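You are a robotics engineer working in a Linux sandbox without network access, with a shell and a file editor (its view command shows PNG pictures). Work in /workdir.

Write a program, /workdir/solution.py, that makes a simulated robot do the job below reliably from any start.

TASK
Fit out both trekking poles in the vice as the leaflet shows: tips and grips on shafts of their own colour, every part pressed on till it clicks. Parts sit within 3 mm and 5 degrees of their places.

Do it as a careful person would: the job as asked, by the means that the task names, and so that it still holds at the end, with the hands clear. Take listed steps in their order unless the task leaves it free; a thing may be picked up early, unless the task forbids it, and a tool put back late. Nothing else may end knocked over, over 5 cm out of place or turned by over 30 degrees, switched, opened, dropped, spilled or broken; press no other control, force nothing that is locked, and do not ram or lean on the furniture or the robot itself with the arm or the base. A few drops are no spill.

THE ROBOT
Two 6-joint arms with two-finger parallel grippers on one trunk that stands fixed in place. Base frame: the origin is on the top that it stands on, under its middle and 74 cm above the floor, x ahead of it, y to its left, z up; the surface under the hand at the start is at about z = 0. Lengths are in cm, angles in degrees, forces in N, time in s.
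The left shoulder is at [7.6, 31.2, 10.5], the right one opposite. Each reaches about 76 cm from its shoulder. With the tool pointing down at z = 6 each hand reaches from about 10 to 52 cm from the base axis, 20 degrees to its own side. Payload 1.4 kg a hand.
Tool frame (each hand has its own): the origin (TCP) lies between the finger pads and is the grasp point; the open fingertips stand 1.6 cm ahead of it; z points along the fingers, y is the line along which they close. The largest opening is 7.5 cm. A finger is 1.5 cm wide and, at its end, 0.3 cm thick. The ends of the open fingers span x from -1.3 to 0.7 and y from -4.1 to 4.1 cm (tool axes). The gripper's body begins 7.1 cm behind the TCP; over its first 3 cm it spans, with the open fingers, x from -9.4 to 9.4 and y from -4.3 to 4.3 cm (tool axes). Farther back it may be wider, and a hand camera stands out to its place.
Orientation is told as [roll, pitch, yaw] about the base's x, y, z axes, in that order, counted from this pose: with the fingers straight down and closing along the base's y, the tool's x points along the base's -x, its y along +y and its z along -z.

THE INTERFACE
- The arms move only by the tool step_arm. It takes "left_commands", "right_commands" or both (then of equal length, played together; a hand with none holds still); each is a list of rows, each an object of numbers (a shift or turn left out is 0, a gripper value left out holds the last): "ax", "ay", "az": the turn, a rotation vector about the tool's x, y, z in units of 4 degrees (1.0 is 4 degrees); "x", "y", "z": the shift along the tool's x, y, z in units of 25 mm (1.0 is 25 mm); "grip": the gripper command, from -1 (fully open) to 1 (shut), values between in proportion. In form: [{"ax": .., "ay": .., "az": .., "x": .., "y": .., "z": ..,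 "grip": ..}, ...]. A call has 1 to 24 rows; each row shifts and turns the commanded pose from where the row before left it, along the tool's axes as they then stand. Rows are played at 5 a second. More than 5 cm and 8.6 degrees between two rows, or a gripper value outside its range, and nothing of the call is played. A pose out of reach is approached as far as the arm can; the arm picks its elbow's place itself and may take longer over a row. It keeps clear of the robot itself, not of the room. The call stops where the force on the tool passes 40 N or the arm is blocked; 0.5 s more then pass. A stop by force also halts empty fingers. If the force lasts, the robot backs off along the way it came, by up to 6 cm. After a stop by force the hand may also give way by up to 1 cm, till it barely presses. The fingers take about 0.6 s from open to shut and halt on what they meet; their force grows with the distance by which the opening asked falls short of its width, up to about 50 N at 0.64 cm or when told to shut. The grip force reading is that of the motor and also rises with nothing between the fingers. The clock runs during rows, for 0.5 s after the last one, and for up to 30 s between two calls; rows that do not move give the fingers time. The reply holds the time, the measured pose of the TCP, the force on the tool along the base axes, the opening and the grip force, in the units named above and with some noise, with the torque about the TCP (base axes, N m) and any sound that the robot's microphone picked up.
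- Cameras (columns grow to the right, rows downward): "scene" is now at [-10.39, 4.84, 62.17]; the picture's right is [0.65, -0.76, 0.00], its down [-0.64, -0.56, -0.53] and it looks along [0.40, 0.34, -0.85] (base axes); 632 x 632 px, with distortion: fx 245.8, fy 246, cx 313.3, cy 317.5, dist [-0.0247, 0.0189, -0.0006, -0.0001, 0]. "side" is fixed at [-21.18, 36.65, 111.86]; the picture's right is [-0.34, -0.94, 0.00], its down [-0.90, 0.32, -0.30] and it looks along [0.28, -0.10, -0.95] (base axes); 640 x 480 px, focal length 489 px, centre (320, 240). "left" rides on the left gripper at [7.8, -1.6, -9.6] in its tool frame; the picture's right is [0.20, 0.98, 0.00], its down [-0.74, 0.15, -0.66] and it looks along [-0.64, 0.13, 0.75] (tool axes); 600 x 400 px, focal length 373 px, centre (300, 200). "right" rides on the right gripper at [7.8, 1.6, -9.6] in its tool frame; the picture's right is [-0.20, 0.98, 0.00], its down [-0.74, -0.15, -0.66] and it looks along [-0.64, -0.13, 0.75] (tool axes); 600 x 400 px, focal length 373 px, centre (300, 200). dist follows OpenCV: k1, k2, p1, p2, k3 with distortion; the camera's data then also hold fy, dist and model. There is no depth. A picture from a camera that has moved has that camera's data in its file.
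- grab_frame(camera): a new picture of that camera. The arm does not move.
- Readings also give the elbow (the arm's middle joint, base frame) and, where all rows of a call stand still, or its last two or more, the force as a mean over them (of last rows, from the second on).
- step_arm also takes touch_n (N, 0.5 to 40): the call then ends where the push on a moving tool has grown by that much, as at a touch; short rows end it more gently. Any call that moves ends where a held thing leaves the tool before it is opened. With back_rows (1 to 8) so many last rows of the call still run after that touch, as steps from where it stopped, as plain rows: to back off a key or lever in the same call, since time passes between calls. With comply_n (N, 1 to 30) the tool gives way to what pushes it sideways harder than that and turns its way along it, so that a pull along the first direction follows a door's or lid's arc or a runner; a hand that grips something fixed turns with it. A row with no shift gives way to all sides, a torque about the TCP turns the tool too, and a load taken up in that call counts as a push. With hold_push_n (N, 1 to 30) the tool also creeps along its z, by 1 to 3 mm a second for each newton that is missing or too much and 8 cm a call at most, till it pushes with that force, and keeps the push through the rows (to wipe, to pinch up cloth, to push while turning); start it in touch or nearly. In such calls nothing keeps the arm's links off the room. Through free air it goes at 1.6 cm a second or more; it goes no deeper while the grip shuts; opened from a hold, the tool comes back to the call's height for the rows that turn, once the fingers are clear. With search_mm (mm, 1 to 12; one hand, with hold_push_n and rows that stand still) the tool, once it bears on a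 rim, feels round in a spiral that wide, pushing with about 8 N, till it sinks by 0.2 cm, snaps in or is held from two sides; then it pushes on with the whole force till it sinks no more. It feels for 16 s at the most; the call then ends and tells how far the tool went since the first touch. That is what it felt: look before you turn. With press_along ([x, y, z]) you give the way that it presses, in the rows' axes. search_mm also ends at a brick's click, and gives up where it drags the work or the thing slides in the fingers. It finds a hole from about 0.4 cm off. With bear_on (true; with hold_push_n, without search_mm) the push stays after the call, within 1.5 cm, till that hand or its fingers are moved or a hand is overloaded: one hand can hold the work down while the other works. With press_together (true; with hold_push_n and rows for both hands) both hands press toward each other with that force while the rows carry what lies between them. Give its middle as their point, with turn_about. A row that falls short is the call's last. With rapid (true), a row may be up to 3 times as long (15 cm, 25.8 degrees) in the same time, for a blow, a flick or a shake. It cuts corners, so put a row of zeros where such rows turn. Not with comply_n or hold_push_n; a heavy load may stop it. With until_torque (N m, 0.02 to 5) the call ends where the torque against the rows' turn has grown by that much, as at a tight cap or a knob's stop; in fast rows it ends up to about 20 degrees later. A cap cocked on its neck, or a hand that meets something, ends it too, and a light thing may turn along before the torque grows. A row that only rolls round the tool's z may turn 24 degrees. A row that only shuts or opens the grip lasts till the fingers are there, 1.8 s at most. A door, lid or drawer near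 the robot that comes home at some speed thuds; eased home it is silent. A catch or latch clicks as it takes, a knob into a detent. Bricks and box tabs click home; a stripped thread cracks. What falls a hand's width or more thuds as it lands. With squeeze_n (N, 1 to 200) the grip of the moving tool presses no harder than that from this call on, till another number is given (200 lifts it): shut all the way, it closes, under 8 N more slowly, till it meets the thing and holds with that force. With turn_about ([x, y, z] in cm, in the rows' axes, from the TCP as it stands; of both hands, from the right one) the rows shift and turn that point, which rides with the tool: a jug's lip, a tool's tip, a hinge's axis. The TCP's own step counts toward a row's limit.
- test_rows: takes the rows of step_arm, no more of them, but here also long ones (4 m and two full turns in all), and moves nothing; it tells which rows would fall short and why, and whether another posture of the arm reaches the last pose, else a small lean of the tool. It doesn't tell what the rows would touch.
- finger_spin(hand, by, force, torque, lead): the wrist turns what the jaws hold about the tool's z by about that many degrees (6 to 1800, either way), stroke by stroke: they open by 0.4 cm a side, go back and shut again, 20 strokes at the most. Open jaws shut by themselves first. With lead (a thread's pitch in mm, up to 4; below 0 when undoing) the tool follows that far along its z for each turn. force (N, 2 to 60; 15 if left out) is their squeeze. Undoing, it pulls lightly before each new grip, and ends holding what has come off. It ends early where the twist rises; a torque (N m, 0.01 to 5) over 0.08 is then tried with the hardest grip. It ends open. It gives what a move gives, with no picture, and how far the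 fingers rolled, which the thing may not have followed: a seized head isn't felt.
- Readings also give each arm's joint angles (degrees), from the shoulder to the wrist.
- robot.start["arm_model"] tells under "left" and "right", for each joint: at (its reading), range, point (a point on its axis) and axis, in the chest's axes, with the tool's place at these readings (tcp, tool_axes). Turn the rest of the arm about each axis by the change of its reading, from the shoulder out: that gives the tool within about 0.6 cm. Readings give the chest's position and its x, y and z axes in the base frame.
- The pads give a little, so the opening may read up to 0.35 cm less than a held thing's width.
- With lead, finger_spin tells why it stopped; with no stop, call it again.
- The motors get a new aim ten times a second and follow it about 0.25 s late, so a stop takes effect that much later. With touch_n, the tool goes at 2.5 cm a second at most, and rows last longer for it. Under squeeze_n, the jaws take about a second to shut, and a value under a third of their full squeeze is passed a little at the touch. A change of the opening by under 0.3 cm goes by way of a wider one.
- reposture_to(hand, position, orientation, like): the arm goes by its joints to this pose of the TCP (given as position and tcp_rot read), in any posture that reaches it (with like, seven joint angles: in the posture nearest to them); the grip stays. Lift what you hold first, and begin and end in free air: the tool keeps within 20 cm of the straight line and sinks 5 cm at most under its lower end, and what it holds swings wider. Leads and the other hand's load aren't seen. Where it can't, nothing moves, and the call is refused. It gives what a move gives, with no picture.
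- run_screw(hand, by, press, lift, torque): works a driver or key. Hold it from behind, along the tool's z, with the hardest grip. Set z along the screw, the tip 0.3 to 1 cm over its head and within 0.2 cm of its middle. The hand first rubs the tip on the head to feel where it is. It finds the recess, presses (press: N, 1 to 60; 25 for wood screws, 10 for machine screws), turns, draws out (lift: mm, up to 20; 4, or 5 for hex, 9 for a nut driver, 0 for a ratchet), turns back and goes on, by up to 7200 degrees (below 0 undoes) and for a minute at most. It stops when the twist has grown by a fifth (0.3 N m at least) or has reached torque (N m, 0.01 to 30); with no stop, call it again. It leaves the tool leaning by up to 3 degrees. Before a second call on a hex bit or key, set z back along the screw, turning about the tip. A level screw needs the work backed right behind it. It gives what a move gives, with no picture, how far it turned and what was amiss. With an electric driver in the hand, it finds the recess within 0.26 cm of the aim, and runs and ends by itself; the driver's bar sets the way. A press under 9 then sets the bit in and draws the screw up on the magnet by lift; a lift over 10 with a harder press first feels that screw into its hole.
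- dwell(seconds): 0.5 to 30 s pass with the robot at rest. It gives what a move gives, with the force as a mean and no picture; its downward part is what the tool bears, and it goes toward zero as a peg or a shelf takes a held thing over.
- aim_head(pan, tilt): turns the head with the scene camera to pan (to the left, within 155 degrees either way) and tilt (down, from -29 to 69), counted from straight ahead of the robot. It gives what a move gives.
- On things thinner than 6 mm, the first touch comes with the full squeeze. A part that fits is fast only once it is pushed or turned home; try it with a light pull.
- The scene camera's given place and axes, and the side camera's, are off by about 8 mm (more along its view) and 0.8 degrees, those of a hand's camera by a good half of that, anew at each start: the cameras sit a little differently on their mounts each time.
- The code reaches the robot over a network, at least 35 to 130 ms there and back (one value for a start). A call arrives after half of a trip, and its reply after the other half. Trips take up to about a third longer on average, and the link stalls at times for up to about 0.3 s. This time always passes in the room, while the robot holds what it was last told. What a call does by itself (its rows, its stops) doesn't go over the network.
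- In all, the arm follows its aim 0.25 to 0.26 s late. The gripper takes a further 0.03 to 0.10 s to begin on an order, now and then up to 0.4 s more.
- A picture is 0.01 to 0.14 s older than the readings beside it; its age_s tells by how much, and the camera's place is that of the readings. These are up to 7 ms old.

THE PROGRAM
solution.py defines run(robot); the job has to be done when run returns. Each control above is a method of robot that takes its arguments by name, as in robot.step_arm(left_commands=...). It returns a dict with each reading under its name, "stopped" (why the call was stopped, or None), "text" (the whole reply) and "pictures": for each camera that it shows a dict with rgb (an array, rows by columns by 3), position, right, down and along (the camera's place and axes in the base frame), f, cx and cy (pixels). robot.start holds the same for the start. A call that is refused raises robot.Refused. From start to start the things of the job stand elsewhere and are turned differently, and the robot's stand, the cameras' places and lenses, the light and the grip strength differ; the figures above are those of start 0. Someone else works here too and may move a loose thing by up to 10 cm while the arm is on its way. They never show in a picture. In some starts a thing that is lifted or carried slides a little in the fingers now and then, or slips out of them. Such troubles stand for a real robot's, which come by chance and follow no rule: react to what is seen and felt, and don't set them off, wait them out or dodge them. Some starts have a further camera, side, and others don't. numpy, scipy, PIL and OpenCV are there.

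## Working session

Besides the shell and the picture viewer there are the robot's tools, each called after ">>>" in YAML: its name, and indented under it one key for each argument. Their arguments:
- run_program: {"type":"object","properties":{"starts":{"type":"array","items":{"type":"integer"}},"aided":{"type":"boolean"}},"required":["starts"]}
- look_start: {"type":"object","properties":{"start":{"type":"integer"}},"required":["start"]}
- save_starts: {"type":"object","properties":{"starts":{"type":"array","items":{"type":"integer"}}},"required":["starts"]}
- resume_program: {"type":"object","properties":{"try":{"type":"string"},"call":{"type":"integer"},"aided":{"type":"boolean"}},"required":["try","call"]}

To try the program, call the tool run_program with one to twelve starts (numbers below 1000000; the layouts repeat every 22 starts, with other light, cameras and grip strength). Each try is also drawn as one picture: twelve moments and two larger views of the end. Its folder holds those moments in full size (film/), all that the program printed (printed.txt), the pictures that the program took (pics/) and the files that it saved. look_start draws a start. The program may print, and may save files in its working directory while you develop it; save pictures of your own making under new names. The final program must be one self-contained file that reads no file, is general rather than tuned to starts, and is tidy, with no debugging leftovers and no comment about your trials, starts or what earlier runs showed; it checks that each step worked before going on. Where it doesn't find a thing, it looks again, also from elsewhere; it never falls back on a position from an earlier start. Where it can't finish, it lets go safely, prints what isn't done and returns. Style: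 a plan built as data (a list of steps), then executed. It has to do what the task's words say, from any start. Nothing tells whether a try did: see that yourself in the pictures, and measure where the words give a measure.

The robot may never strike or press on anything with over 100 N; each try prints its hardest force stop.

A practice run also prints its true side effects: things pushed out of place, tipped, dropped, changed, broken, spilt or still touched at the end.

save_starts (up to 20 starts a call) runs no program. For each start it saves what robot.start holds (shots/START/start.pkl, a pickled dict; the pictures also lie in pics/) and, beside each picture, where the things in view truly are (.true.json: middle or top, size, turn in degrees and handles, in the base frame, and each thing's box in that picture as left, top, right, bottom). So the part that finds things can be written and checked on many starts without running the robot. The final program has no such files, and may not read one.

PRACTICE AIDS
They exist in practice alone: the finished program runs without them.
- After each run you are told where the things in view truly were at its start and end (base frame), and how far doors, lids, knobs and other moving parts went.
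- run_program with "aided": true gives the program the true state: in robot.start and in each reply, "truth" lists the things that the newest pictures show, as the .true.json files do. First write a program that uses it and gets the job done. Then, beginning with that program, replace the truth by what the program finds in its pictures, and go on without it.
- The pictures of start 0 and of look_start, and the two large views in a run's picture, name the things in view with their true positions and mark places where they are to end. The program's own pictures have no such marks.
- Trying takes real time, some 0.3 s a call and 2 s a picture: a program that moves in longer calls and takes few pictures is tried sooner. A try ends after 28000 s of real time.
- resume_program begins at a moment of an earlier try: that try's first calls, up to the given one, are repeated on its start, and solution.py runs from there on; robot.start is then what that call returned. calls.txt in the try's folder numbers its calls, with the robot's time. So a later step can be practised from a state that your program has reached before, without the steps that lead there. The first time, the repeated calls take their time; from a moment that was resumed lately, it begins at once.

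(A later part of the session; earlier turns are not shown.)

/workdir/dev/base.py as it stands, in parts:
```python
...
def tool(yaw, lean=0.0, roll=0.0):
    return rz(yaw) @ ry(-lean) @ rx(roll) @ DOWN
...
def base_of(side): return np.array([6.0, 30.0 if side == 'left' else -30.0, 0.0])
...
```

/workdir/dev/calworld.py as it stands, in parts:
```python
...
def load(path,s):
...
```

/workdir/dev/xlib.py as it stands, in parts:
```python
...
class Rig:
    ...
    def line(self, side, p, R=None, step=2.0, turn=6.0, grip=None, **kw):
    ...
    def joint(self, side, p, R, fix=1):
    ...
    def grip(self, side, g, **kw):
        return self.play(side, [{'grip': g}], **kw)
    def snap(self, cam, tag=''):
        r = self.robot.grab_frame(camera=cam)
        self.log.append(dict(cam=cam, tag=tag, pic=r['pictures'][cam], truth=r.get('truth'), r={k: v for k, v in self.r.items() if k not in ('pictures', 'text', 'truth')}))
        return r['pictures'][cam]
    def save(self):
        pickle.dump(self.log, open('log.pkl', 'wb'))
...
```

```bash
cd /workdir; cat dev/vis.py; cat dev/shapes0.py
```

```text
from scipy.spatial import ConvexHull

PAINT = {
    'table': (205, 170, 115), 'board': (135, 85, 48), 'vice': (92, 100, 106), 'slot': (30, 32, 35),
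    'red': (180, 35, 28), 'blue': (38, 85, 160), 'steel': (190, 180, 160), 'black': (36, 34, 33),
    'grey': (80, 78, 76), 'finger': (62, 57, 52), 'line': (35, 25, 30)}
COLOURS = list(PAINT)
RGB = np.array([PAINT[c] for c in COLOURS], float)


class Turned:
    """A solid of revolution about z, from knots (radius, height, colour of the band that follows)."""

    def __init__(self, knots):
        self.k = np.array([k[:2] for k in knots], float)
        self.colour = np.array([COLOURS.index(k[2]) for k in knots[:-1]])
        self.update()

    def update(self):
        d = np.diff(self.k, axis=0)
        self.length = np.hypot(d[:, 0], d[:, 1])
        self.normal = np.c_[d[:, 1], -d[:, 0]] / self.length[:, None]
        self.top = self.k[:, 1].max()
        self.middle = np.array([0, 0, (self.top + self.k[:, 1].min()) / 2])
        self.bound = np.hypot(self.k[:, 0], self.k[:, 1] - self.middle[2]).max()

    def hit(self, o, d):
        """Distance, colour and normal where rays from o along d first meet the solid."""
        k0, k1 = self.k[:-1], self.k[1:]
        dz = k1[:, 1] - k0[:, 1]
        flat = np.abs(dz) < 1e-4
        slope = (k1[:, 0] - k0[:, 0]) / np.where(flat, 1, dz)
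        r0 = k0[:, 0] + slope * (o[2] - k0[:, 1])
        rd = slope * d[:, 2:3]
        a = (d[:, 0] ** 2 + d[:, 1] ** 2)[:, None] - rd ** 2
        b = (d[:, :2] @ o[:2])[:, None] - r0 * rd
        c = o[0] ** 2 + o[1] ** 2 - r0 ** 2
        with np.errstate(invalid='ignore', divide='ignore'):
            t = (-b - np.sign(dz) * np.sqrt(b * b - a * c)) / a
            t = np.where(flat, (k0[:, 1] - o[2]) / d[:, 2:3], t)
            r = np.hypot(o[0] + t * d[:, :1], o[1] + t * d[:, 1:2])
            u = np.where(flat, (r - k0[:, 0]) / (k1[:, 0] - k0[:, 0]), (o[2] + t * d[:, 2:3] - k0[:, 1]) / dz)
            t = np.where((u >= 0) & (u <= 1) & (t > 0), t, np.inf)
        band = t.argmin(1)
        t = t.min(1)
        xy = o[:2] + np.where(np.isfinite(t), t, 0)[:, None] * d[:, :2]
        xy /= np.linalg.norm(xy, axis=1, keepdims=True) + 1e-9
        return t, self.colour[band], np.c_[xy * self.normal[band, :1], self.normal[band, 1]]

    def edges(self, o, gap):
        """Points and tangents of the outline, creases and colour borders as seen from o."""
        rho, az = math.hypot(o[0], o[1]) + 1e-9, math.atan2(o[1], o[0])
        with np.errstate(invalid='ignore', divide='ignore'):
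            cos = (self.normal * (self.k[:-1] - [0, o[2]])).sum(1) / (self.normal[:, 0] * rho)
        place, angle, along = [], [], []
        for i in np.flatnonzero(np.abs(cos) < 1):
            n = max(1, round(self.length[i] / gap))
            for sign in (-1, 1):
                place.append(i + (np.arange(n) + 0.5) / n)
                angle.append(np.full(n, az + sign * math.acos(cos[i])))
                along.append(np.ones(n, bool))
        for i in range(1, len(self.k) - 1):
            n = max(8, round(2 * math.pi * self.k[i, 0] / gap))
            th = az + 2 * math.pi * (np.arange(n) + 0.5) / n
            view = np.c_[rho * np.cos(th - az) - self.k[i, 0], np.full(n, o[2] - self.k[i, 1])]
            n0, n1 = self.normal[i - 1], self.normal[i]
            f0, f1 = view @ n0 > 0, view @ n1 > 0
            keep = (f0 != f1) & (n0[0] * n1[1] - n0[1] * n1[0] > 0)
            if self.colour[i] != self.colour[i - 1] or n0 @ n1 < 0.3:
                keep |= f0 & f1
            place.append(np.full(keep.sum(), float(i)))
            angle.append(th[keep])
            along.append(np.zeros(keep.sum(), bool))
        place, angle, along = map(np.concatenate, (place, angle, along))
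        i = place.astype(int)
        step = self.k[i + 1] - self.k[i]
        r, z = (self.k[i] + (place - i)[:, None] * step).T
        c, s = np.cos(angle), np.sin(angle)
        tangent = np.where(along[:, None], np.c_[step[:, 0] * c, step[:, 0] * s, step[:, 1]], np.c_[-s, c, 0 * c])
        self.last = (i, i + 1, place - i, angle)
        return np.c_[r * c, r * s, z], tangent / np.linalg.norm(tangent, axis=1, keepdims=True)


class Block:
    """A convex solid, from its corners."""

    def __init__(self, corners, colour):
        self.k = np.array(corners, float)
        self.colour = COLOURS.index(colour)
        self.update()

    def update(self):
        hull = ConvexHull(self.k)
        self.planes = hull.equations
        self.middle = (self.k.min(0) + self.k.max(0)) / 2
        self.bound = np.linalg.norm(self.k - self.middle, axis=1).max()
        self.ridges = np.array([(*np.delete(hull.simplices[f], j), f, g)
                                for f, near in enumerate(hull.neighbors) for j, g in enumerate(near)
                                if f < g and self.planes[f, :3] @ self.planes[g, :3] < 0.99999])

    def hit(self, o, d):
        rate = d @ self.planes[:, :3].T
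        t = -(self.planes[:, :3] @ o + self.planes[:, 3]) / np.where(rate == 0, 1e-12, rate)
        enter = np.where(rate < 0, t, -np.inf)
        near, far = enter.max(1), np.where(rate >= 0, t, np.inf).min(1)
        return (np.where((near < far) & (near > 0), near, np.inf), np.full(len(d), self.colour),
                self.planes[enter.argmax(1), :3])

    def edges(self, o, gap):
        front = self.planes[:, :3] @ o + self.planes[:, 3] > 0
        ends, share = [], []
        for i, j, f, g in self.ridges:
            if front[f] != front[g] or (front[f] and self.planes[f, :3] @ self.planes[g, :3] < 0.3):
                n = max(1, round(np.linalg.norm(self.k[i] - self.k[j]) / gap / 2))
                ends += [(i, j)] * n
                share += list((np.arange(n) + 0.5) / n)
        (i, j), share = np.array(ends).T, np.array(share)
        step = self.k[j] - self.k[i]
        self.last = (i, j, share, None)
        return self.k[i] + share[:, None] * step, step / np.linalg.norm(step, axis=1, keepdims=True)


def box(x0, x1, y0, y1, z0, z1, colour):
    return Block([(x, y, z) for x in (x0, x1) for y in (y0, y1) for z in (z0, z1)], colour)


def cast(bodies, o, d):
    """What rays from o meet among bodies [(shape, position, axes)]: distance, index, shaded colour, paint."""
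    with np.errstate(divide='ignore'):
        depth = np.where(d[:, 2] < -1e-3, -o[2] / d[:, 2], 1e4)
    who, colour, normal = np.full(len(d), -1), np.zeros(len(d), int), np.tile(UP, (len(d), 1))
    for index, (shape, p, R) in enumerate(bodies):
        v = p + R @ shape.middle - o
        near = np.flatnonzero(v @ v - (d @ v) ** 2 < shape.bound ** 2)
        if len(near):
            t, c, n = shape.hit((o - p) @ R, d[near] @ R)
            first = t < depth[near]
            near = near[first]
            depth[near], who[near], colour[near], normal[near] = t[first], index, c[first], n[first] @ R.T
    return depth, who, RGB[colour] * (0.75 + 0.25 * normal[:, 2:]), colour


def unit(v):
    return v / np.linalg.norm(v, axis=-1, keepdims=True)


def render(cam, bodies, size, step):
    u, v = np.meshgrid(np.arange(step / 2, size[1], step), np.arange(step / 2, size[0], step))
    depth, who, rgb, colour = cast(bodies, cam.p, unit(cam.ray(np.c_[u.ravel(), v.ravel()])))
    return who.reshape(u.shape), rgb.reshape(*u.shape, 3)


def outline(cam, bodies, size, wanted, spacing=5.0):
    """The visible edges of the wanted bodies."""
    parts = []
    for index in wanted:
        shape, p, R = bodies[index]
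        v = p + R @ shape.middle - cam.p
        if v @ cam.R[:, 2] < -shape.bound: continue
        P, T = shape.edges((cam.p - p) @ R, spacing * max(np.linalg.norm(v), 8) / cam.fx)
        parts.append((np.full(len(P), index), P, P @ R.T + p, T @ R.T) + tuple(np.zeros(len(P)) if a is None else a for a in shape.last))
    who, local, P, T, ki, kj, kt, ka = map(np.concatenate, zip(*parts))
    with np.errstate(all='ignore'):
        uv = cam.project(P)
        keep = ((P - cam.p) @ cam.R[:, 2] > 2) & (uv > 3).all(1) & (uv[:, 0] < size[1] - 3) & (uv[:, 1] < size[0] - 3)
    e = dict(who=who, local=local, P=P, T=T, uv=uv, ki=ki, kj=kj, kt=kt, ka=ka)
    e = pick(e, keep)
    if not len(e['uv']): return None
    t = unit(cam.project(e['P'] + 0.01 * e['T']) - e['uv'])
    e['n'] = np.c_[t[:, 1], -t[:, 0]]
    sides = [cast(bodies, cam.p, unit(cam.ray(e['uv'] + s * e['n']))) for s in (-1.3, 1.3)]
    dist = np.linalg.norm(e['P'] - cam.p, axis=1)
    own = [s[1] == e['who'] for s in sides]
    hidden = [(s[0] < dist - np.where(o, 1.2, 0.3)) & (s[1] >= 0) for s, o in zip(sides, own)]
    direct = cast(bodies, cam.p, unit(e['P'] - cam.p))[0] > dist - 0.25
    e['a'], e['b'] = sides[0][2], sides[1][2]
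    e['ca'], e['cb'] = sides[0][3], sides[1][3]
    return pick(e, (own[0] | own[1]) & ~hidden[0] & ~hidden[1] & direct)


def pick(table, rows):
    return {k: v[rows] for k, v in table.items()}


TONE = np.array([[0.3, 0.3, 0.3], [0.71, 0.0, -0.71], [0.41, -0.82, 0.41]])


def tone(rgb):
    """Log brightness and two log colour ratios; differences of these do not depend on the light."""
    return (np.log(np.asarray(rgb, np.float32) + 14) @ TONE.T).astype(np.float32)


def sample(image, uv):
    m = (uv - 0.5).astype(np.float32).reshape(uv.shape[0], -1, 2)
    return cv2.remap(image, m, None, cv2.INTER_LINEAR, borderMode=cv2.BORDER_REPLICATE).reshape(*uv.shape[:-1], -1)


def likeness(step, want):
    """1 where a step of tone is the one wanted, 0 where there is none or another."""
    size = (want * want).sum(-1)
    gain = (step * want).sum(-1) / size
    across = np.maximum((step * step).sum(-1) - gain * gain * size, 0) / (size * np.maximum(gain, 0.6) ** 2 + 0.02)
    return np.clip(gain / 0.6, 0, 1) * np.clip(1 - 1.6 * across, 0, 1)


class Picture:
    def __init__(self, rgb):
        self.rgb = cv2.GaussianBlur(rgb.astype(np.float32), (0, 0), 0.6)
        self.size = rgb.shape[:2]
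        self.fine = tone(self.rgb)
        self.soft = {}

    def agreement(self, e, uv, blur):
        """How well edges would match, were they at uv (candidates by edges by 2)."""
        if blur not in self.soft:
            self.soft[blur] = cv2.GaussianBlur(self.fine, (0, 0), blur)
        image, off = self.soft[blur], e['n'] * (1.3 * blur + 0.7)
        return likeness(sample(image, uv + off) - sample(image, uv - off), 0.8 * e['want'])

    def locate(self, e, reach):
        """The offset of each edge along its normal, and how well it matches there."""
        span = math.ceil(np.max(reach)) + 4
        s = np.arange(-2 * span, 2 * span + 1) / 2
        at = e['uv'][:, None] + s[:, None] * e['n'][:, None]
        side = 0.8 * e['n'][:, None, ::-1] * [1, -1]
        rgb = (sample(self.rgb, at + side) + sample(self.rgb, at - side)) / 2
        tones = tone(rgb)
        match = likeness(tones[:, 8:] - tones[:, :-8], e['want'][:, None])
        s = s[4:-4]
        slope = ((rgb[:, 5:-3] - rgb[:, 3:-5]) * unit(rgb[:, 8:] - rgb[:, :-8] + 1e-6)).sum(-1)
        peak = np.zeros_like(slope, bool)
        peak[:, 1:-1] = (slope[:, 1:-1] >= slope[:, :-2]) & (slope[:, 1:-1] > slope[:, 2:])
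        reach = np.broadcast_to(reach, len(slope))[:, None]
        crisp = np.clip(slope / (0.22 * np.linalg.norm(rgb[:, 8:] - rgb[:, :-8], axis=-1) + 1), 0, 1)
        score = peak * match * crisp * np.exp(-0.5 * (s / reach) ** 2) * (np.abs(s) <= reach + 0.5)
        rows, best = np.arange(len(score)), score.argmax(1).clip(1, len(s) - 2)
        a, b, c = (slope[rows, best + k] for k in (-1, 0, 1))
        shift = np.clip((a - c) / np.minimum(a - 2 * b + c, -1e-6) / 2, -0.5, 0.5) / 2
        return s[best] + shift, np.where(score[rows, best] > 0, (match * crisp)[rows, best], 0)


def contrasted(e, least=0.16):
    e['want'] = tone(e['b']) - tone(e['a'])
    return pick(e, np.linalg.norm(e['want'], axis=1) > least)


def flow(cam, P):
    """How the pixels of points P move as they shift and turn (rad) about the camera, in base axes."""
    X = (P - cam.p) @ cam.R
    J = np.zeros((len(P), 2, 3))
    J[:, 0, 0] = cam.fx / X[:, 2]
    J[:, 1, 1] = cam.fy / X[:, 2]
    J[:, :, 2] = -X[:, :2] * [cam.fx, cam.fy] / X[:, 2:] ** 2
    J = J @ cam.R.T
    return np.concatenate([J, np.cross((P - cam.p)[:, None], J)], -1)

def turned(colour, *knots):
    return Turned([(k[0], k[1], k[2] if len(k) > 2 else colour) for k in knots])
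def make_shapes():
    S = {}
    for c in ('red', 'blue'):
        S['tip', c] = turned(c, (0, 0), (1.1, 0), (1.1, 1.2), (0.85, 1.2), (0.85, 2.7), (0.55, 4.7), (0.45, 6.5), (0.2, 6.5, 'grey'), (0.2, 7.2, 'grey'), (0, 7.2))
        S['grip', c] = turned(c, (0, 0), (1.6, 0), (1.75, 0.3), (1.75, 0.9), (1.48, 2.0), (1.5, 3.5), (1.6, 6), (1.55, 7.5), (1.42, 9.4), (1.6, 10.9), (0.8, 10.9), (0.8, 11.75), (0.68, 11.9), (0, 11.9))
        S['thin', c] = turned(c, (0, 0), (1.0, 0), (1.0, 0.15), (0.58, 0.15), (0.58, 2.4, 'steel'), (0.58, 4.2, 'steel'), (0.46, 4.35, 'steel'), (0, 4.35))
        S['thick', c] = turned(c, (0, 0), (1.25, 0), (1.25, 0.15), (0.85, 0.15), (0.85, 2.4, 'steel'), (0.85, 4.2, 'steel'), (0.73, 4.35, 'steel'), (0, 4.35))
    S['foot'] = turned('grey', (0, 0), (0.95, 0), (1.1, 2.2), (1.3, 2.4), (1.3, 3.3), (1.1, 3.6), (0, 3.6))
    S['cap'] = turned('black', (0, 0), (1.7, 0), (1.8, 0.3), (1.8, 1.1), (1.55, 1.55), (1.0, 1.85), (0, 2.0))
    S['basket'] = turned('black', (0.7, 0), (1.15, 0), (1.15, 0.4), (2.45, 0.4), (2.45, 0.7), (1.15, 0.9), (1.15, 1.6), (0.7, 1.6), (0.7, 0))
    S['board'] = box(-9.5, 9.5, -6.5, 6.5, 0, 1, 'board')
    S['vice'] = box(-2.5, 2.5, -17.5, 17.5, 0, 3, 'vice')
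    return S
SEATS = {'grip': (5.5, -3), 'tip': (-1, -3), 'basket': (4.5, 3), 'foot': (-2, 3), 'cap': (-6.8, -0.5)}
# finger sections: z, front x, back x, inner y, outer y
SECT = np.array([[1.58, 0.69, -0.53, 0.0, 0.28], [-1.03, 0.67, -2.76, 0.065, 0.755], [-4.35, 0.70, -5.84, 0.305, 2.11], [-6.2, 0.9, -6.0, 0.4, 2.3]])
def finger_blocks(sect, sign, side):
    ring = lambda s: [(x, sign * y, s[0]) for x in s[1:3] for y in s[3:5]]
    B = [Block(ring(a) + ring(b), 'finger') for a, b in zip(sect[:-1], sect[1:])]
    if (sign < 0) == (side == 'right'): B.append(box(0.0, 0.95, sign * 2.3, -sign * 3.75, -9.0, -6.15, 'finger'))
    else: B.append(box(-5.0, 0.9, sign * 0.4, sign * 2.3, -7.5, -6.2, 'finger'))
    return B
FING = {side: [(b, sg) for sg in (1, -1) for b in finger_blocks(SECT, sg, side)] for side in ('left', 'right')}
def fingers(side, p, R, w):
    return [(b, p + R[:, 1] * sg * w / 2, R) for b, sg in FING[side]]
def nominal_mount(side):
    s = 1 if side == 'left' else -1
    R = np.array([[0.203 * s, 0.979, 0], [-0.738, 0.153 * s, -0.657], [-0.643, 0.133 * s, 0.754]]).T
    u, _, vt = np.linalg.svd(R)
    return np.array([7.8, -1.6 * s, -9.7]), u @ vt
```

```bash
cd /workdir; cat dev/calworld.py; cat dev/errfit.py; cat dev/coarse.py
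```

```text
import pickle,sys,os,copy
for f in ('base','vis','shapes0'): exec(open(f'dev/{f}.py').read())
np.set_printoptions(precision=3,suppress=True,linewidth=200)
rng=np.random.default_rng(0)
def cem(P,e,J,C,blurs=(5,4,3,2.5,1.5),n=1200):
    mu=np.zeros(len(C)); Ci=np.linalg.inv(C)
    k=rng.permutation(len(J))[:300]; e=pick(e,k); J=J[k]
    for i,blur in enumerate(blurs):
        c=rng.multivariate_normal(mu,C,n*(4 if i==0 else 1))
        sc=P.agreement(e,e['uv']+(c@J.reshape(-1,J.shape[2]).T).reshape(len(c),-1,2),blur).mean(1)-0.004*((c@Ci)*c).sum(1)
        top=c[np.argsort(-sc)[:30]]; mu=top.mean(0); C=np.cov(top.T)*1.6
    return top[:10].mean(0),sc.max()
def fit_mount(h,L):
    Z=np.array([0,0,100.]); x=np.zeros(6); SIG=np.r_[.45,.3,.5,[.005]*3]; p0,R0=nominal_mount(h)
    def edges(pic,w):
        cam=Cam(pic); cam.p=p0+x[:3]+Z; cam.R=rot(x[3:])@R0
        e=outline(cam,fingers(h,Z,np.eye(3),w),(400,600),[0,1,4,5],2.5)
        return cam,contrasted(pick(e,(e['ca']==0)|(e['cb']==0)))
    PP=[Picture(p['rgb']) for p,w in L]
    cam,e=edges(*L[0]); x=cem(PP[0],e,-flow(cam,e['P']),np.diag(SIG**2))[0]
    for reach in (6,4,3,2,2):
        H=np.diag(1/SIG**2); b=-x/SIG**2
        for (pic,w),P in zip(L,PP):
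            cam,e=edges(pic,w); off,q=P.locate(e,reach); J=-np.einsum('ni,nij->nj',e['n'],flow(cam,e['P']))
            W=q/(1+(off/(reach/3))**2)**2; H+=J.T@(J*W[:,None]); b+=J.T@(W*off)
        x=x+np.linalg.solve(H,b)
    return p0+x[:3],rot(x[3:])@R0
class World:
    def __init__(s):
        s.S=make_shapes(); s.stubs=np.array([13.5,4.5,-4.5,-13.5])
        for k in ('tip','grip','thin','thick'): s.S[k,'blue'].k=s.S[k,'red'].k
    def bodies(s,lay):
        S=s.S; B=[]; names=[]
        for c in ('red','blue'):
            x,y,a=lay[c]; p=np.array([x,y,0.]); R=rz(a); B.append((S['board'],p,R)); names.append(('board',c))
            for n,(u,v) in SEATS.items():
                B.append((S.get((n,c)) or S[n],p+R@[u,v if c=='red' else -v,1],R)); names.append((n,c))
        x,y,a=lay['vice']; p=np.array([x,y,0.]); R=rz(a); B.append((S['vice'],p,R)); names.append(('vice','vice'))
        for k,v in zip([('thin','red'),('thick','red'),('thin','blue'),('thick','blue')],s.stubs): B.append((S[k],p+R@[0,v,S['vice'].k[:,2].max()],R)); names.append((k[0],'vice'))
        return B,names
def view(W,run,f):
    cam=Cam(f['pic']); mp,mR=run['mount'][f['h']]; cam.p=f['p']+f['R']@mp; cam.R=f['R']@mR
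    B,names=W.bodies(run['lay']); n=len(B)
    B=B+fingers(f['h'],f['p'],f['R'],f['w'])
    e=outline(cam,B,(400,600),range(n),4)
    if e is None: return cam,None,B,names
    e=contrasted(e)
    fi=COLOURS.index('finger')
    e=pick(e,(e['ca']!=fi)&(e['cb']!=fi)&(np.linalg.norm(e['P']-cam.p,axis=1)<60))
    return cam,e,B,names
def tool_jac(cam,f,e):
    F=-flow(cam,e['P']); d=cam.p-f['p']; T=np.eye(6); T[:3,3:]=-np.array([[0,-d[2],d[1]],[d[2],0,-d[0]],[-d[1],d[0],0]])
    return F@T
def apply(f,d): f['p']=f['p']+d[:3]; f['R']=rot(d[3:])@f['R']
def dev(f): return np.r_[f['p']-f['p0'],rotvec(f['R']@f['R0'].T)]
SIG=np.r_[[.7]*3,[.045]*3]
def track(W,run,f,wide=True):
    P=Picture(f['pic']['rgb'])
    for k,C in enumerate((np.diag(SIG**2),np.diag(SIG**2)/9) if wide else ()):
        cam,e,_,_=view(W,run,f)
        if e is None or len(e['uv'])<80: f['ok']=0; return
        d,sc=cem(P,e,tool_jac(cam,f,e),C,(5,4,3,2.5,1.5)[k:]); apply(f,d)
    for reach in (8,6,4,3,3):
        cam,e,_,_=view(W,run,f)
        if e is None or len(e['uv'])<80: f['ok']=0; return
        off,q=P.locate(e,reach); J=np.einsum('ni,nij->nj',e['n'],tool_jac(cam,f,e)); Wt=q/(1+(off/(reach/2))**2)**2/4
        apply(f,np.linalg.solve(J.T@(J*Wt[:,None])+np.diag(1/SIG**2),J.T@(Wt*off)-dev(f)/SIG**2))
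    f['ok']=float(np.mean((q>.4)&(abs(off)<2))); f['n']=len(q)
def load(path,s):
    log=pickle.load(open(path+'/log.pkl','rb')); lay=pickle.load(open('dev/layouts.pkl','rb'))
    run=dict(name=path,lay=copy.deepcopy(lay[s]),mount={},frames=[])
    run['lay']['vice']=np.array({1:(15.6,-17.3,0),2:(15.8,23,0),7:(15.9,-16.7,0),8:(16,22.8,0),16:(15.2,-17.2,0)}[s],float)
    run['lay0']=copy.deepcopy(run['lay'])
    for h in ('left','right'):
        L=[e for e in log if e['cam']==h and e['tag']=='finger'] or [log[i] for i in ((7,8,1) if h=='right' else (25,26,23))]
        run['mount'][h]=fit_mount(h,[(e['pic'],e['r'][h+'_gripper_width']) for e in L])
    for i,e in enumerate(log):
        h=e['cam']
        if h=='scene' or e['tag']=='finger': continue
        p=np.array(e['r'][h+'_position']); R=from_rpy(e['r'][h+'_tcp_rot'])
        run['frames'].append(dict(i=i,h=h,pic=e['pic'],p=p,R=R,p0=p,R0=R,w=e['r'][h+'_gripper_width'],r=e['r']))
    return run
def draw(W,run,f):
    cam,e,_,_=view(W,run,f); im=f['pic']['rgb'].copy()
    if e is not None:
        off,q=Picture(im).locate(e,3)
        for (u,v),o,qq in zip(e['uv'],off,q): cv2.circle(im,(int(u*16-8),int(v*16-8)),12,(0,255,0) if qq>.4 and abs(o)<1 else (255,0,255),-1,cv2.LINE_AA,4)
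    return np.ascontiguousarray(im[::-1,::-1])
if __name__=='__main__':
    W=World()
    runs=[load('runs/005_start1',1)]+[load(f'runs/006_start{s}',s) for s in (2,7,8,16)]
    for run in runs:
        for f in run['frames']: track(W,run,f)
        print(run['name'],np.array([f['ok'] for f in run['frames']]).round(2))
    pickle.dump((W,runs),open('dev/cal0.pkl','wb'))
exec(open('dev/calworld.py').read().split("if __name__")[0])
from scipy.optimize import least_squares
W,runs=pickle.load(open(sys.argv[1],'rb'))
np.set_printoptions(precision=2,suppress=True,linewidth=200,formatter={'float':lambda x:f'{x:6.2f}'})
def grav(h,q):
    p,R,(p1,p2,p3,p4),Rs=fk(h,q,True); u=Rs[0][:,0]
    m=[(1.0,(p1+p2)/2),(1.0,(p2+p3)/2),(0.8,p4),(0.7,p4+R[:,2]*8)]
    return np.array([sum(w*(c-j)@u for w,c in m[k:]) for k,j in ((0,p1),(1,p2),(2,p3))])/100*9.81
def model(h,q,x):
    q=q+x[:6]; q[1:4]+=x[9:12]*grav(h,q)
    q=q+x[18:24]*(q-[0,0,100,80,90,0])/100
    p,R=fk(h,q); Q=rot(np.radians([x[12],x[13],0])); b=base_of(h)
    return b+Q@(p-b)+x[6:9]+R@x[14:17],Q@R
for name,free in (('offsets+shift',list(range(9))),('+sag',list(range(12))),('+tilt',list(range(14))),('sag+tcp',list(range(12))+[14,15,16]),('sag+gain',list(range(12))+list(range(18,24)))):
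  print(name)
  for run in runs:
    for h in ('left','right'):
        F=[f for f in run['frames'] if f['h']==h and f['ok']>.55]
        if len(F)<10: continue
        Q=[ik(h,f['p0'],f['R0']) for f in F]
        def res(y):
            x=np.zeros(24); x[free]=y; o=[]
            for f,q in zip(F,Q):
                p,R=model(h,q,x); o.append(np.r_[(f['p']-p)/.05,np.degrees(rotvec(f['R']@R.T))/.2])
            return np.r_[np.ravel(o),y/3]
        r=least_squares(res,np.zeros(len(free)),loss='soft_l1'); e=r.fun[:6*len(F)].reshape(-1,6)*[.05,.05,.05,.2,.2,.2]
        print('  ',h[0],r.x,'rms',np.sqrt((e**2).mean(0)))

SHADES = {'table': (0, 0, 0), 'board': (-0.62, 0.18, 0.05), 'vice': (-0.5, -0.35, 0.04), 'red': (-0.66, 0.6, 0.44),
          'blue': (-0.58, -0.92, 0.04), 'paper': (0.2, -0.19, 0.03), 'dark': (-1.15, -0.27, 0.05)}
CELL = 0.5
AREA = (-22.0, 68.0, -88.0, 88.0)


def table_tone(tones):
    """The tone of the table top, as the mode of tones seen where the table should be."""
    wood = tones[(tones[:, 1] > 0.12) & (tones[:, 2] < 0.0)]
    ref = np.median(wood if len(wood) > 20 else tones, 0)
    for _ in range(4):
        near = tones[np.linalg.norm((tones - ref) * [0.5, 1, 1], axis=1) < 0.09]
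        ref = near.mean(0) if len(near) else ref
    return ref


def classify(tones, ref):
    """Maps of 0 or 1, one for each shade."""
    d = np.stack([(((tones - ref - np.float32(s)) * np.float32([0.45, 1, 1])) ** 2).sum(-1) for s in SHADES.values()])
    label = d.argmin(0)
    return {name: ((label == i) & (d[i] < (0.45 if name in ('red', 'blue') else 0.17) ** 2)).astype(np.float32)
            for i, name in enumerate(SHADES)}


def grid(xs, ys):
    return np.array([(x, y) for x in xs for y in ys], float)


def stencil(kind):
    """What a thing looks like from afar: [(shade, height, points on that level, weight)]."""
    if kind == 'vice':
        return [('vice', 3, grid((-1.8, 1.8), np.arange(-16, 17, 2)), 1.5),
                ('table', 0, grid((7,), np.arange(-16, 17, 2)), 0.5),
                ('red', 3.6, grid((0,), (13.5, 4.5)), 1.0), ('blue', 3.6, grid((0,), (-13.5, -4.5)), 1.0)]
    if kind == 'leaflet':
        across = np.arange(-20, 21, 2.5)
        return [('paper', z, grid((-9.6 + 0.55 * z,), across), 0.4) for z in (1, 4, 8, 13, 19, 25)] + \
               [('table', 0, grid((-11,), across), 1.0)] + \
               [('table', z, grid((-9.6 + 0.55 * z,), (-22.5, 22.5)), 0.2) for z in (1, 4, 8)]
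    side = 1 if kind == 'red' else -1
    seat = {k: np.array([(x, y * side)]) for k, (x, y) in SEATS.items()}
    rim = np.r_[grid((-8.7, 8.7), np.arange(-5.7, 6, 1.9)), grid(np.arange(-7, 8, 2), (-5.7, 5.7))]
    return [('board', 1, rim, 2.0), ('board', 1, grid((-4.5, 1.5), (-4, 0, 4)), 0.5), ('table', 0.5, rim * (1.22, 1.32), 1.0),
            ('dark', 2, np.r_[seat['cap'], seat['basket']], 0.4), (kind, 2.5, seat['tip'], 0.3)] + \
           [(kind, z, seat['grip'], 0.2) for z in (3, 6, 9, 12)]


def find_from_afar(cam, picture, kinds):
    """For each kind the best fitting (x, y, yaw) on the table, and its score from 0 to 1."""
    xs, ys = np.arange(AREA[0], AREA[1], CELL), np.arange(AREA[2], AREA[3], CELL)
    plane = np.stack(np.meshgrid(xs, ys, indexing='ij'), -1)
    level = lambda z: cam.project(np.dstack([plane, np.full(plane.shape[:2], z)]))
    uv = level(0)[(plane[..., 0] > 0) & (plane[..., 0] < 36) & (abs(plane[..., 1]) < 55)][::7]
    uv = uv[(uv > 0).all(1) & (uv < picture.size[::-1]).all(1)]
    shades = classify(picture.fine, table_tone(sample(picture.fine, uv[:, None])[:, 0]))
    pad, found = round(26 / CELL), {}
    for kind in kinds:
        layers = []
        for shade, z, points, weight in stencil(kind):
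            flat = cv2.remap(shades[shade], (level(z) - 0.5).astype(np.float32), None, cv2.INTER_LINEAR)
            layers.append((np.pad(cv2.GaussianBlur(flat, (0, 0), 0.8), pad) * weight / len(points), points))
        best = (-1,)
        for yaw in np.arange(-180, 180, 4) if kind in ('red', 'blue') else np.arange(-40, 41, 1.5):
            score = np.zeros(plane.shape[:2], np.float32)
            for flat, points in layers:
                for i, j in np.rint(points @ rz(yaw)[:2, :2].T / CELL).astype(int) + pad:
                    score += flat[i:i + len(xs), j:j + len(ys)]
            i, j = np.unravel_index(score.argmax(), score.shape)
            best = max(best, (score[i, j], xs[i], ys[j], yaw))
        found[kind] = np.array(best[1:], float), best[0] / sum(s[3] for s in stencil(kind))
    return found
```

View /workdir/start0/pics/000_scene.png

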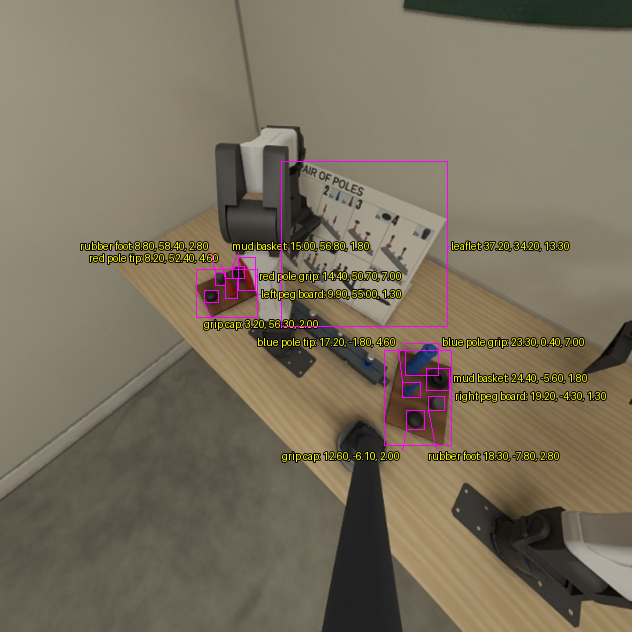

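View /workdir/start0/pics/000_side.png

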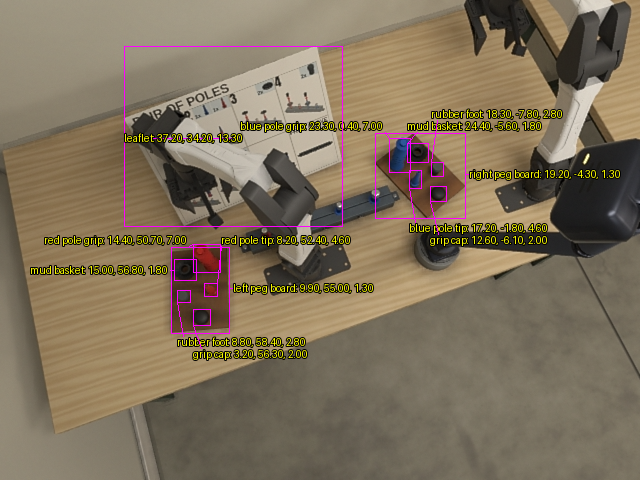

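```bash
cd /workdir; export OMP_NUM_THREADS=1; cat dev/x2.py; cat dev/sheet.py; cat dev/bundle.py; python3 - <<'E'
import pickle,numpy as np
lay=pickle.load(open('dev/layouts.pkl','rb'))
np.set_printoptions(precision=1,suppress=True)
for s in range(24): print(s,{k:np.array(v) for k,v in lay[s].items()})
E
```

```text
def run(robot):
    g = Rig(robot)
    rng = np.random.default_rng(int(abs(robot.start['head pan, tilt'][0]) * 10))
    try:
        near = 'left' if robot.start['head pan, tilt'][0] > 0 else 'right'
        far = 'right' if near == 'left' else 'left'
        for s in (far,):
            for gv in (-1, -0.5, 0, 0.5, 0.8, 1, -1):
                if gv > -1 or len(g.log): g.grip(s, gv)
                g.snap(s, 'finger')
        s = near
        p, R = g.pose(s)
        b = base_of(s)
        u = (p - b)[:2]; u = u / np.linalg.norm(u)
        g.line(s, np.r_[b[:2] + u * 17, 15.5])
        sg = 1 if s == 'left' else -1
        boards = [np.array(g.thing(n + ' peg board')['centre']) for n in (near, far)]
        def polar(r, a, z): return np.r_[b[:2] + r * np.array([math.cos(math.radians(a)), math.sin(math.radians(a))]), z]
        def az(p): return math.degrees(math.atan2(p[1] - b[1], p[0] - b[0]))
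        for k, c in enumerate(boards):
            r0 = np.linalg.norm((c - b)[:2])
            g.joint(s, polar(17, az(c), 15.5), tool(az(c)))
            for i in range(9):
                lean = rng.uniform(-5, 30)
                a = az(c) + rng.uniform(-12, 12)
                r = max(17.5, r0 - 6 - lean * 0.3 + rng.uniform(-2, 2)) if i % 3 else max(17.5, r0 - 10 - lean * 0.3)
                p = polar(r, a, 16.0 + rng.uniform(0, 1.0))
                yaw = a + rng.uniform(-25, 25)
                if lean > 10 and r < 22: lean = rng.uniform(0, 8)
                if g.joint(s, p, tool(yaw, lean, rng.uniform(-4, 4)), fix=0): g.snap(s, 'board')
            g.joint(s, polar(17, az(c), 15.5), tool(az(c)))
            if k == 0:
                for gv in (-0.5, 0, 0.5, 1, -1):
                    g.grip(s, gv); g.snap(s, 'finger')
                for i in range(16):
                    a = sg * (15 - i * 5.2)
                    r = max(11, 10.5 / math.cos(math.radians(a))) + rng.uniform(-1, 1)
                    r = min(r, 24)
                    lean = rng.uniform(-3, 5) if r < 16 else rng.uniform(0, 15)
                    if g.joint(s, polar(r, a, rng.uniform(11.5, 14)), tool(a + rng.uniform(-12, 12), lean, rng.uniform(-4, 4)), fix=0): g.snap(s, 'vice')
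        g.snap('scene')
    finally:
        g.save()
import sys,pickle,numpy as np,cv2
log=pickle.load(open(sys.argv[1]+'/log.pkl','rb'))
idx=eval(sys.argv[2]) if len(sys.argv)>2 else range(len(log))
cols=int(sys.argv[3]) if len(sys.argv)>3 else 4
w=int(sys.argv[4]) if len(sys.argv)>4 else 450
ims=[]
for i in idx:
    if i>=len(log): break
    e=log[i]; im=e['pic']['rgb']
    if e['cam'] in('left','right'): im=im[::-1,::-1]
    im=cv2.resize(np.ascontiguousarray(im),(w,w*2//3),interpolation=cv2.INTER_AREA if w<600 else cv2.INTER_CUBIC)
    cv2.putText(im,f"{i} {e['tag']}",(4,16),0,0.5,(255,255,0),1); ims.append(im)
while len(ims)%cols: ims.append(ims[0]*0)
cv2.imwrite('/workdir/dev/m0.png',np.vstack([np.hstack(ims[i:i+cols]) for i in range(0,len(ims),cols)])[...,::-1])
print(len(log))
exec(open('dev/calworld.py').read().split("if __name__")[0])
W,runs=pickle.load(open(sys.argv[1],'rb'))
keys=[('tip','red'),('grip','red'),('thin','red'),('thick','red'),'foot','cap','basket']
def refresh():
    for s in W.S.values(): s.update()
if len(sys.argv)>3: exec(open(sys.argv[3]).read())
off0={}; N=0
for k in keys: off0[k if isinstance(k,str) else k[0]]=N; N+=W.S[k].k.size
OV=N; N+=4; OS=N; N+=4; OB=N; N+=2; NS=N
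for run in runs:
    run['o']={}
    for k in ('red','blue','vice'): run['o'][k]=N; N+=3
    for f in run['frames']: f['o']=N; N+=6
K0={k:W.S[k].k.copy() for k in keys}
for it,reach in enumerate((7,6,5,4,3,3,2.5,2,2)):
    H=np.zeros((N,N)); b=np.zeros(N); rs=[]
    for run in runs:
        for f in run['frames']:
            o=f['o']; H[o:o+6,o:o+6]+=np.diag(1/SIG**2); b[o:o+6]-=dev(f)/SIG**2
            if f['ok']<.3: continue
            P=Picture(f['pic']['rgb']); cam,e,B,names=view(W,run,f); off,q=P.locate(e,reach)
            F=np.einsum('ni,nij->nj',e['n'],flow(cam,e['P']))[:,:3]
            J=np.zeros((len(off),NS+15)); J[:,-6:]=np.einsum('ni,nij->nj',e['n'],tool_jac(cam,f,e))
            for w in np.unique(e['who']):
                m=np.flatnonzero(e['who']==w); nm,grp=names[w]; sh,p,R=B[w]; g=NS+3*('red','blue','vice').index(grp)
                d=e['P'][m,:2]-run['lay'][grp][:2]; J[m,g]=F[m,0]; J[m,g+1]=F[m,1]; J[m,g+2]=np.radians(1)*(F[m,1]*d[:,0]-F[m,0]*d[:,1])
                Fl=F[m]@R; L=e['local'][m]
                if nm in off0:
                    fr=Fl[:,0]*np.cos(e['ka'][m])+Fl[:,1]*np.sin(e['ka'][m])
                    for k,wt in ((e['ki'][m],1-e['kt'][m]),(e['kj'][m],e['kt'][m])):
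                        k=k.astype(int); np.add.at(J,(m,off0[nm]+2*k),fr*wt); np.add.at(J,(m,off0[nm]+2*k+1),Fl[:,2]*wt)
                    if grp=='vice': J[m,OS+w-13]=Fl[:,1]; J[m,OV+2]=Fl[:,2]
                elif nm=='vice':
                    mx=sh.k.max(0); J[m,OV]=Fl[:,0]*L[:,0]/mx[0]; J[m,OV+1]=Fl[:,1]*L[:,1]/mx[1]; J[m,OV+2]=Fl[:,2]*L[:,2]/mx[2]
                else:
                    mx=sh.k.max(0); J[m,OB]=Fl[:,0]*L[:,0]/mx[0]; J[m,OB+1]=Fl[:,1]*L[:,1]/mx[1]
            Wt=q/(1+(off/(reach/2))**2)**2/4
            idx=np.r_[np.arange(NS),run['o']['red']+np.arange(9),o+np.arange(6)]
            H[np.ix_(idx,idx)]+=J.T@(J*Wt[:,None]); b[idx]+=J.T@(Wt*off); rs.append(off[q>.4]); f['ok']=float(np.mean((q>.4)&(abs(off)<2)))
        for k in ('red','blue','vice'):
            o=run['o'][k]; sg=np.array([.04,.04,.3]) if k!='vice' else np.array([3,3,5.])
            H[o:o+3,o:o+3]+=np.diag(1/sg**2); b[o:o+3]-=(run['lay'][k]-run['lay0'][k])/sg**2
    for k in keys:
        nm=k if isinstance(k,str) else k[0]; o=off0[nm]; kk=W.S[k].k; sg=np.full(kk.shape,.12); sg[K0[k]==0]=1e-4
        i=o+np.arange(kk.size); H[i,i]+=1/sg.ravel()**2; b[i]-=(kk-K0[k]).ravel()/sg.ravel()**2
        for j in range(len(kk)-1):
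            for a in (0,1):
                d0=K0[k][j+1,a]-K0[k][j,a]; s=1e-4 if abs(d0)<1e-6 else 0.02+0.1*abs(d0)
                i0,i1=o+2*j+a,o+2*j+2+a; r=kk[j+1,a]-kk[j,a]-d0
                H[i0,i0]+=1/s**2; H[i1,i1]+=1/s**2; H[i0,i1]-=1/s**2; H[i1,i0]-=1/s**2; b[i1]-=r/s**2; b[i0]+=r/s**2
    i=np.arange(OV,NS); H[i,i]+=1/.3**2
    H[OS:OS+4,OS:OS+4]+=1e4
    d=np.linalg.solve(H,b)
    for k in keys: kk=W.S[k].k; o=off0[k if isinstance(k,str) else k[0]]; kk+=np.where(K0[k]==0,0,d[o:o+kk.size].reshape(kk.shape))
    v=W.S['vice'].k; v*=1+d[OV:OV+3]/v.max(0); v=W.S['board'].k; v*=1+np.r_[d[OB:OB+2],0]/v.max(0); W.stubs+=d[OS:OS+4]; refresh()
    for run in runs:
        for k in ('red','blue','vice'): run['lay'][k]=run['lay'][k]+d[run['o'][k]:run['o'][k]+3]
        for f in run['frames']:
            if f['ok']>=.3: apply(f,d[f['o']:f['o']+6])
    rs=np.concatenate(rs); print(reach,len(rs),np.median(abs(rs)).round(3),end=' | ')
print()
for k in keys: print(k,[tuple(a) for a in W.S[k].k.round(2).tolist()])
print('vice',W.S['vice'].k.max(0),W.stubs,'board',W.S['board'].k.max(0))
for run in runs: print(run['lay']['vice'],run['lay']['red']-run['lay0']['red'],run['lay']['blue']-run['lay0']['blue'],np.array([f['ok'] for f in run['frames']]).round(1))
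pickle.dump((W,runs),open(sys.argv[2],'wb'))
0 {'vice': array([16. , 23. , -2.5]), 'red': array([  9.9,  55. , -15. ]), 'blue': array([19.2, -4.3, 20. ]), 'leaflet': array([37.2, 34.2,  4. ])}
1 {'vice': array([ 13.5, -16. ,   0.5]), 'red': array([18.1, 12. ,  4. ]), 'blue': array([ 24.5, -47. ,   0. ]), 'leaflet': array([43.9, -7.2,  7. ])}
2 {'vice': array([16.5, 22. , -2.5]), 'red': array([ 7.7, 51.6, 23. ]), 'blue': array([21.3, -7.5, -1. ]), 'leaflet': array([42.8, 31.8, -7. ])}
3 {'vice': array([ 15.5, -15.5,   0.5]), 'red': array([19. , 16.2,  7. ]), 'blue': array([ 11.9, -48.3,   1. ]), 'leaflet': array([ 39.8, -29. , -17. ])}
4 {'vice': array([16. , 23.5, -1. ]), 'red': array([ 8.7, 50.4, -4. ]), 'blue': array([ 23.5, -11. ,   6. ]), 'leaflet': array([39.8, 23. , -1. ])}
5 {'vice': array([ 16. , -18. ,   0.5]), 'red': array([ 23.4,   7.8, -33. ]), 'blue': array([ 13.7, -51.8,   6. ]), 'leaflet': array([ 41.6, -29.6,  16. ])}
6 {'vice': array([ 14.5, -16.5,   0.5]), 'red': array([25.8, 14.2, 18. ]), 'blue': array([ 16.9, -47.5,  14. ]), 'leaflet': array([ 42.5, -18.5,   5. ])}
7 {'vice': array([ 15.5, -16.5,   0.5]), 'red': array([ 26.2,  10.9, -17. ]), 'blue': array([ 11.3, -50. , -20. ]), 'leaflet': array([ 40.1, -29.3,  -9. ])}
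8 {'vice': array([15. , 23. , -2.5]), 'red': array([ 7.8, 51.6, 14. ]), 'blue': array([ 20.3, -11.3,   6. ]), 'leaflet': array([ 45.8,  24.8, -10. ])}
9 {'vice': array([14.5, 21. , -1. ]), 'red': array([11.3, 57.2, 18. ]), 'blue': array([ 23.5,  -8.6, -35. ]), 'leaflet': array([38.4, 29.1, -9. ])}
10 {'vice': array([16.5, 23.5, -1. ]), 'red': array([ 4.5, 48.4, 28. ]), 'blue': array([18.7, -9.6, 22. ]), 'leaflet': array([37.2, 33.8,  7. ])}
11 {'vice': array([15.5, 22. , -2.5]), 'red': array([ 6.1, 53.9, 29. ]), 'blue': array([17.2, -8.4, -3. ]), 'leaflet': array([43.6, 13.2,  1. ])}
12 {'vice': array([15.5, 23. , -1. ]), 'red': array([ 8.6, 56.1, 19. ]), 'blue': array([ 16.3, -11. ,   1. ]), 'leaflet': array([ 40.8,  21.5, -15. ])}
13 {'vice': array([14.5, 23. ,  0.5]), 'red': array([ 8.8, 52.5, 18. ]), 'blue': array([19.3, -8.9, -8. ]), 'leaflet': array([ 43.6,  35.7, -15. ])}
14 {'vice': array([ 17.5, -26.5,   2. ]), 'red': array([17.6,  3.2, 18. ]), 'blue': array([  4.2, -57.5,  -4. ]), 'leaflet': array([ 42.3, -37.6, -16. ])}
15 {'vice': array([ 17. , -18. ,   0.5]), 'red': array([23.1, 16.7, -8. ]), 'blue': array([  4.5, -49.3,   9. ]), 'leaflet': array([ 39., -28.,   9.])}
16 {'vice': array([ 15.5, -16.5,  -1. ]), 'red': array([14.3, 11.1,  3. ]), 'blue': array([  4.7, -48.8, -16. ]), 'leaflet': array([40.1, -8.1,  3. ])}
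17 {'vice': array([ 15. , -16.5,   0.5]), 'red': array([ 15.8,  13.6, -10. ]), 'blue': array([ 10.5, -50.5,  -4. ]), 'leaflet': array([ 39.5, -21.1,   7. ])}
18 {'vice': array([ 16.5, -17.5,   0.5]), 'red': array([ 13.1,  13.3, -10. ]), 'blue': array([ 11.8, -49.9,  10. ]), 'leaflet': array([41.8, -7.6, -9. ])}
19 {'vice': array([16. , 23. , -2.5]), 'red': array([ 5.1, 51.7, 14. ]), 'blue': array([22.5, -8.5, -3. ]), 'leaflet': array([ 44.5,  31.9, -17. ])}
20 {'vice': array([ 15.5, -27.5,   0.5]), 'red': array([ 23.6,   5.9, -15. ]), 'blue': array([  3.6, -56.7,   3. ]), 'leaflet': array([ 39.9, -33.2,   8. ])}
21 {'vice': array([ 17. , -16. ,   0.5]), 'red': array([26.6, 11.5, 14. ]), 'blue': array([  6.9, -47.9,   6. ]), 'leaflet': array([ 38.7, -24.4,   9. ])}
22 {'vice': array([16.5, 22.5,  0.5]), 'red': array([  9.9,  55. , -15. ]), 'blue': array([19.2, -4.3, 20. ]), 'leaflet': array([37.2, 34.2,  4. ])}
23 {'vice': array([ 15., -16.,  -1.]), 'red': array([18.1, 12. ,  4. ]), 'blue': array([ 24.5, -47. ,   0. ]), 'leaflet': array([43.9, -7.2,  7. ])}
```

```bash
cd /workdir; export OMP_NUM_THREADS=1; cat > dev/x3.py <<'E'

def run(robot):
    g = Rig(robot)
    try:
        print({k: (v if k != 'rgb' else 0) for k, v in robot.start['pictures']['left'].items()})
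        b = base_of('left')
        g.line('left', [20, 42, 16.5])
        g.joint('left', np.array([22, 25, 18.5]), tool(-18, 15))
        g.joint('left', np.array([32, 0, 17.0]), tool(-49, 0))
        g.joint('right', np.array([24, -22, 24.0]), tool(55, 50))
        for yaw, gv in ((-49, -1), (-49 - 60, -1), (-49 + 20, -1), (-49 + 20, 0.3), (-49 + 70, 0.3), (-49 + 110, 0.3)):
            g.joint('left', np.array([32, 0, 17.0]), tool(yaw, 0))
            g.grip('left', gv)
            g.snap('right', str(yaw))
        g.joint('left', np.array([32, 0, 24.0]), tool(-49, 40))
        g.joint('left', np.array([34, -2, 28.0]), tool(-70, 90))
        g.snap('right', 'front')
        g.grip('left', -1)
        g.snap('right', 'front')
    finally:
        g.save()
E
cat dev/base.py dev/xlib.py dev/x3.py > solution.py
```

```text
(no output)
```

>>> run_program:
  starts: [0]
  aided: true

```text
start 0: the program ran to its end; ended at 23 s after 28 calls; force stops 0; side effects: none; picture: runs/007_start0/film.png
truly, at the start (base frame, cm): red pole tip middle [8.2, 52.4, 4.6], turned -105.0 degrees; mud basket middle [15.0, 56.8, 1.8], turned -105.0 degrees; rubber foot middle [8.8, 58.4, 2.8], turned -105.0 degrees; red pole grip middle [14.4, 50.7, 7.0], turned -105.0 degrees; grip cap middle [3.2, 56.3, 2.0], turned -105.0 degrees; blue pole tip middle [17.2, -1.8, 4.6], turned -70.0 degrees; mud basket middle [24.4, -5.6, 1.8], turned -70.0 degrees; rubber foot middle [18.3, -7.8, 2.8], turned -70.0 degrees; blue pole grip middle [23.3, 0.4, 7.0], turned -70.0 degrees; grip cap middle [12.6, -6.1, 2.0], turned -70.0 degrees; leaflet middle [37.2, 34.2, 13.3], turned -86.0 degrees; left peg board middle [9.9, 55.0, 1.3], turned -105.0 degrees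; right peg board middle [19.2, -4.3, 1.3], turned -70.0 degrees
truly, at the end (base frame, cm): red pole tip middle [8.2, 52.4, 4.6], turned -105.0 degrees; mud basket middle [15.0, 56.8, 1.8], turned -105.0 degrees; rubber foot middle [8.8, 58.4, 2.8], turned -105.0 degrees; red pole grip middle [14.4, 50.7, 7.0], turned -105.0 degrees; grip cap middle [3.2, 56.3, 2.0], turned -105.0 degrees; blue pole tip middle [17.2, -1.8, 4.6], turned -70.0 degrees; mud basket middle [24.4, -5.6, 1.8], turned -70.0 degrees; rubber foot middle [18.3, -7.8, 2.8], turned -70.0 degrees; blue pole grip middle [23.3, 0.4, 7.0], turned -70.0 degrees; grip cap middle [12.6, -6.1, 2.0], turned -70.0 degrees; right peg board middle [19.2, -4.3, 1.3], turned -70.0 degrees; leaflet middle [37.2, 34.2, 13.3], turned -86.0 degrees
{'position': array([16.  , 44.54, 22.36]), 'right': array([-0.2 ,  0.98,  0.  ]), 'down': array([0.74, 0.15, 0.66]), 'along': array([ 0.64,  0.14, -0.75]), 'f': 373.3, 'cx': 300.0, 'cy': 200.0, 'age_s': 0.029, 'rgb': 0}
arrived left [22.  25.  18.5] err [ 0.05 -0.12 -0.05] [-0.18  0.06 -0.05] q [ 17.5 -24.5 109.1  80.4  89.7  -0.4] F [1.2, -0.1, 1.5]
unreachable left [32.  0. 17.] [  0.   0. -49.] None
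arrived right [ 24. -22.  24.] err [ 0.05  0.   -0.18] [-0.08  0.06 -0.3 ] q [ -0.3 -36.8 111.2  71.4  51.2 -42.6] F [0.8, 0.2, 2.3]
unreachable left [32.  0. 17.] [  0.   0. -49.] None
unreachable left [32.  0. 17.] [   0.    0. -109.] [ 54.28  40.39  38.96 100.65  90.   -54.72]
unreachable left [32.  0. 17.] [  0.   0. -29.] None
unreachable left [32.  0. 17.] [  0.   0. -29.] None
unreachable left [32.  0. 17.] [ 0.  0. 21.] [43.35 37.51 43.91 98.58 90.   64.35]
unreachable left [32.  0. 17.] [ 0.  0. 61.] [ 42.91  27.56  59.79  92.65  90.   103.91]
arrived left [32.  0. 24.] err [-0.19  0.14  0.02] [-0.05  0.06  0.34] q [49.2  3.5 80.8 55.8 90.3  0.5] F [-2.5, 3.1, -2.7]
arrived left [34. -2. 28.] err [-0.03 -0.09  0.04] [ 0.27  0.3  -0.1 ] q [ 36.5 -14.5 126.2 -21.3  56.4   0. ] F [0.9, -2.0, -0.1]
```

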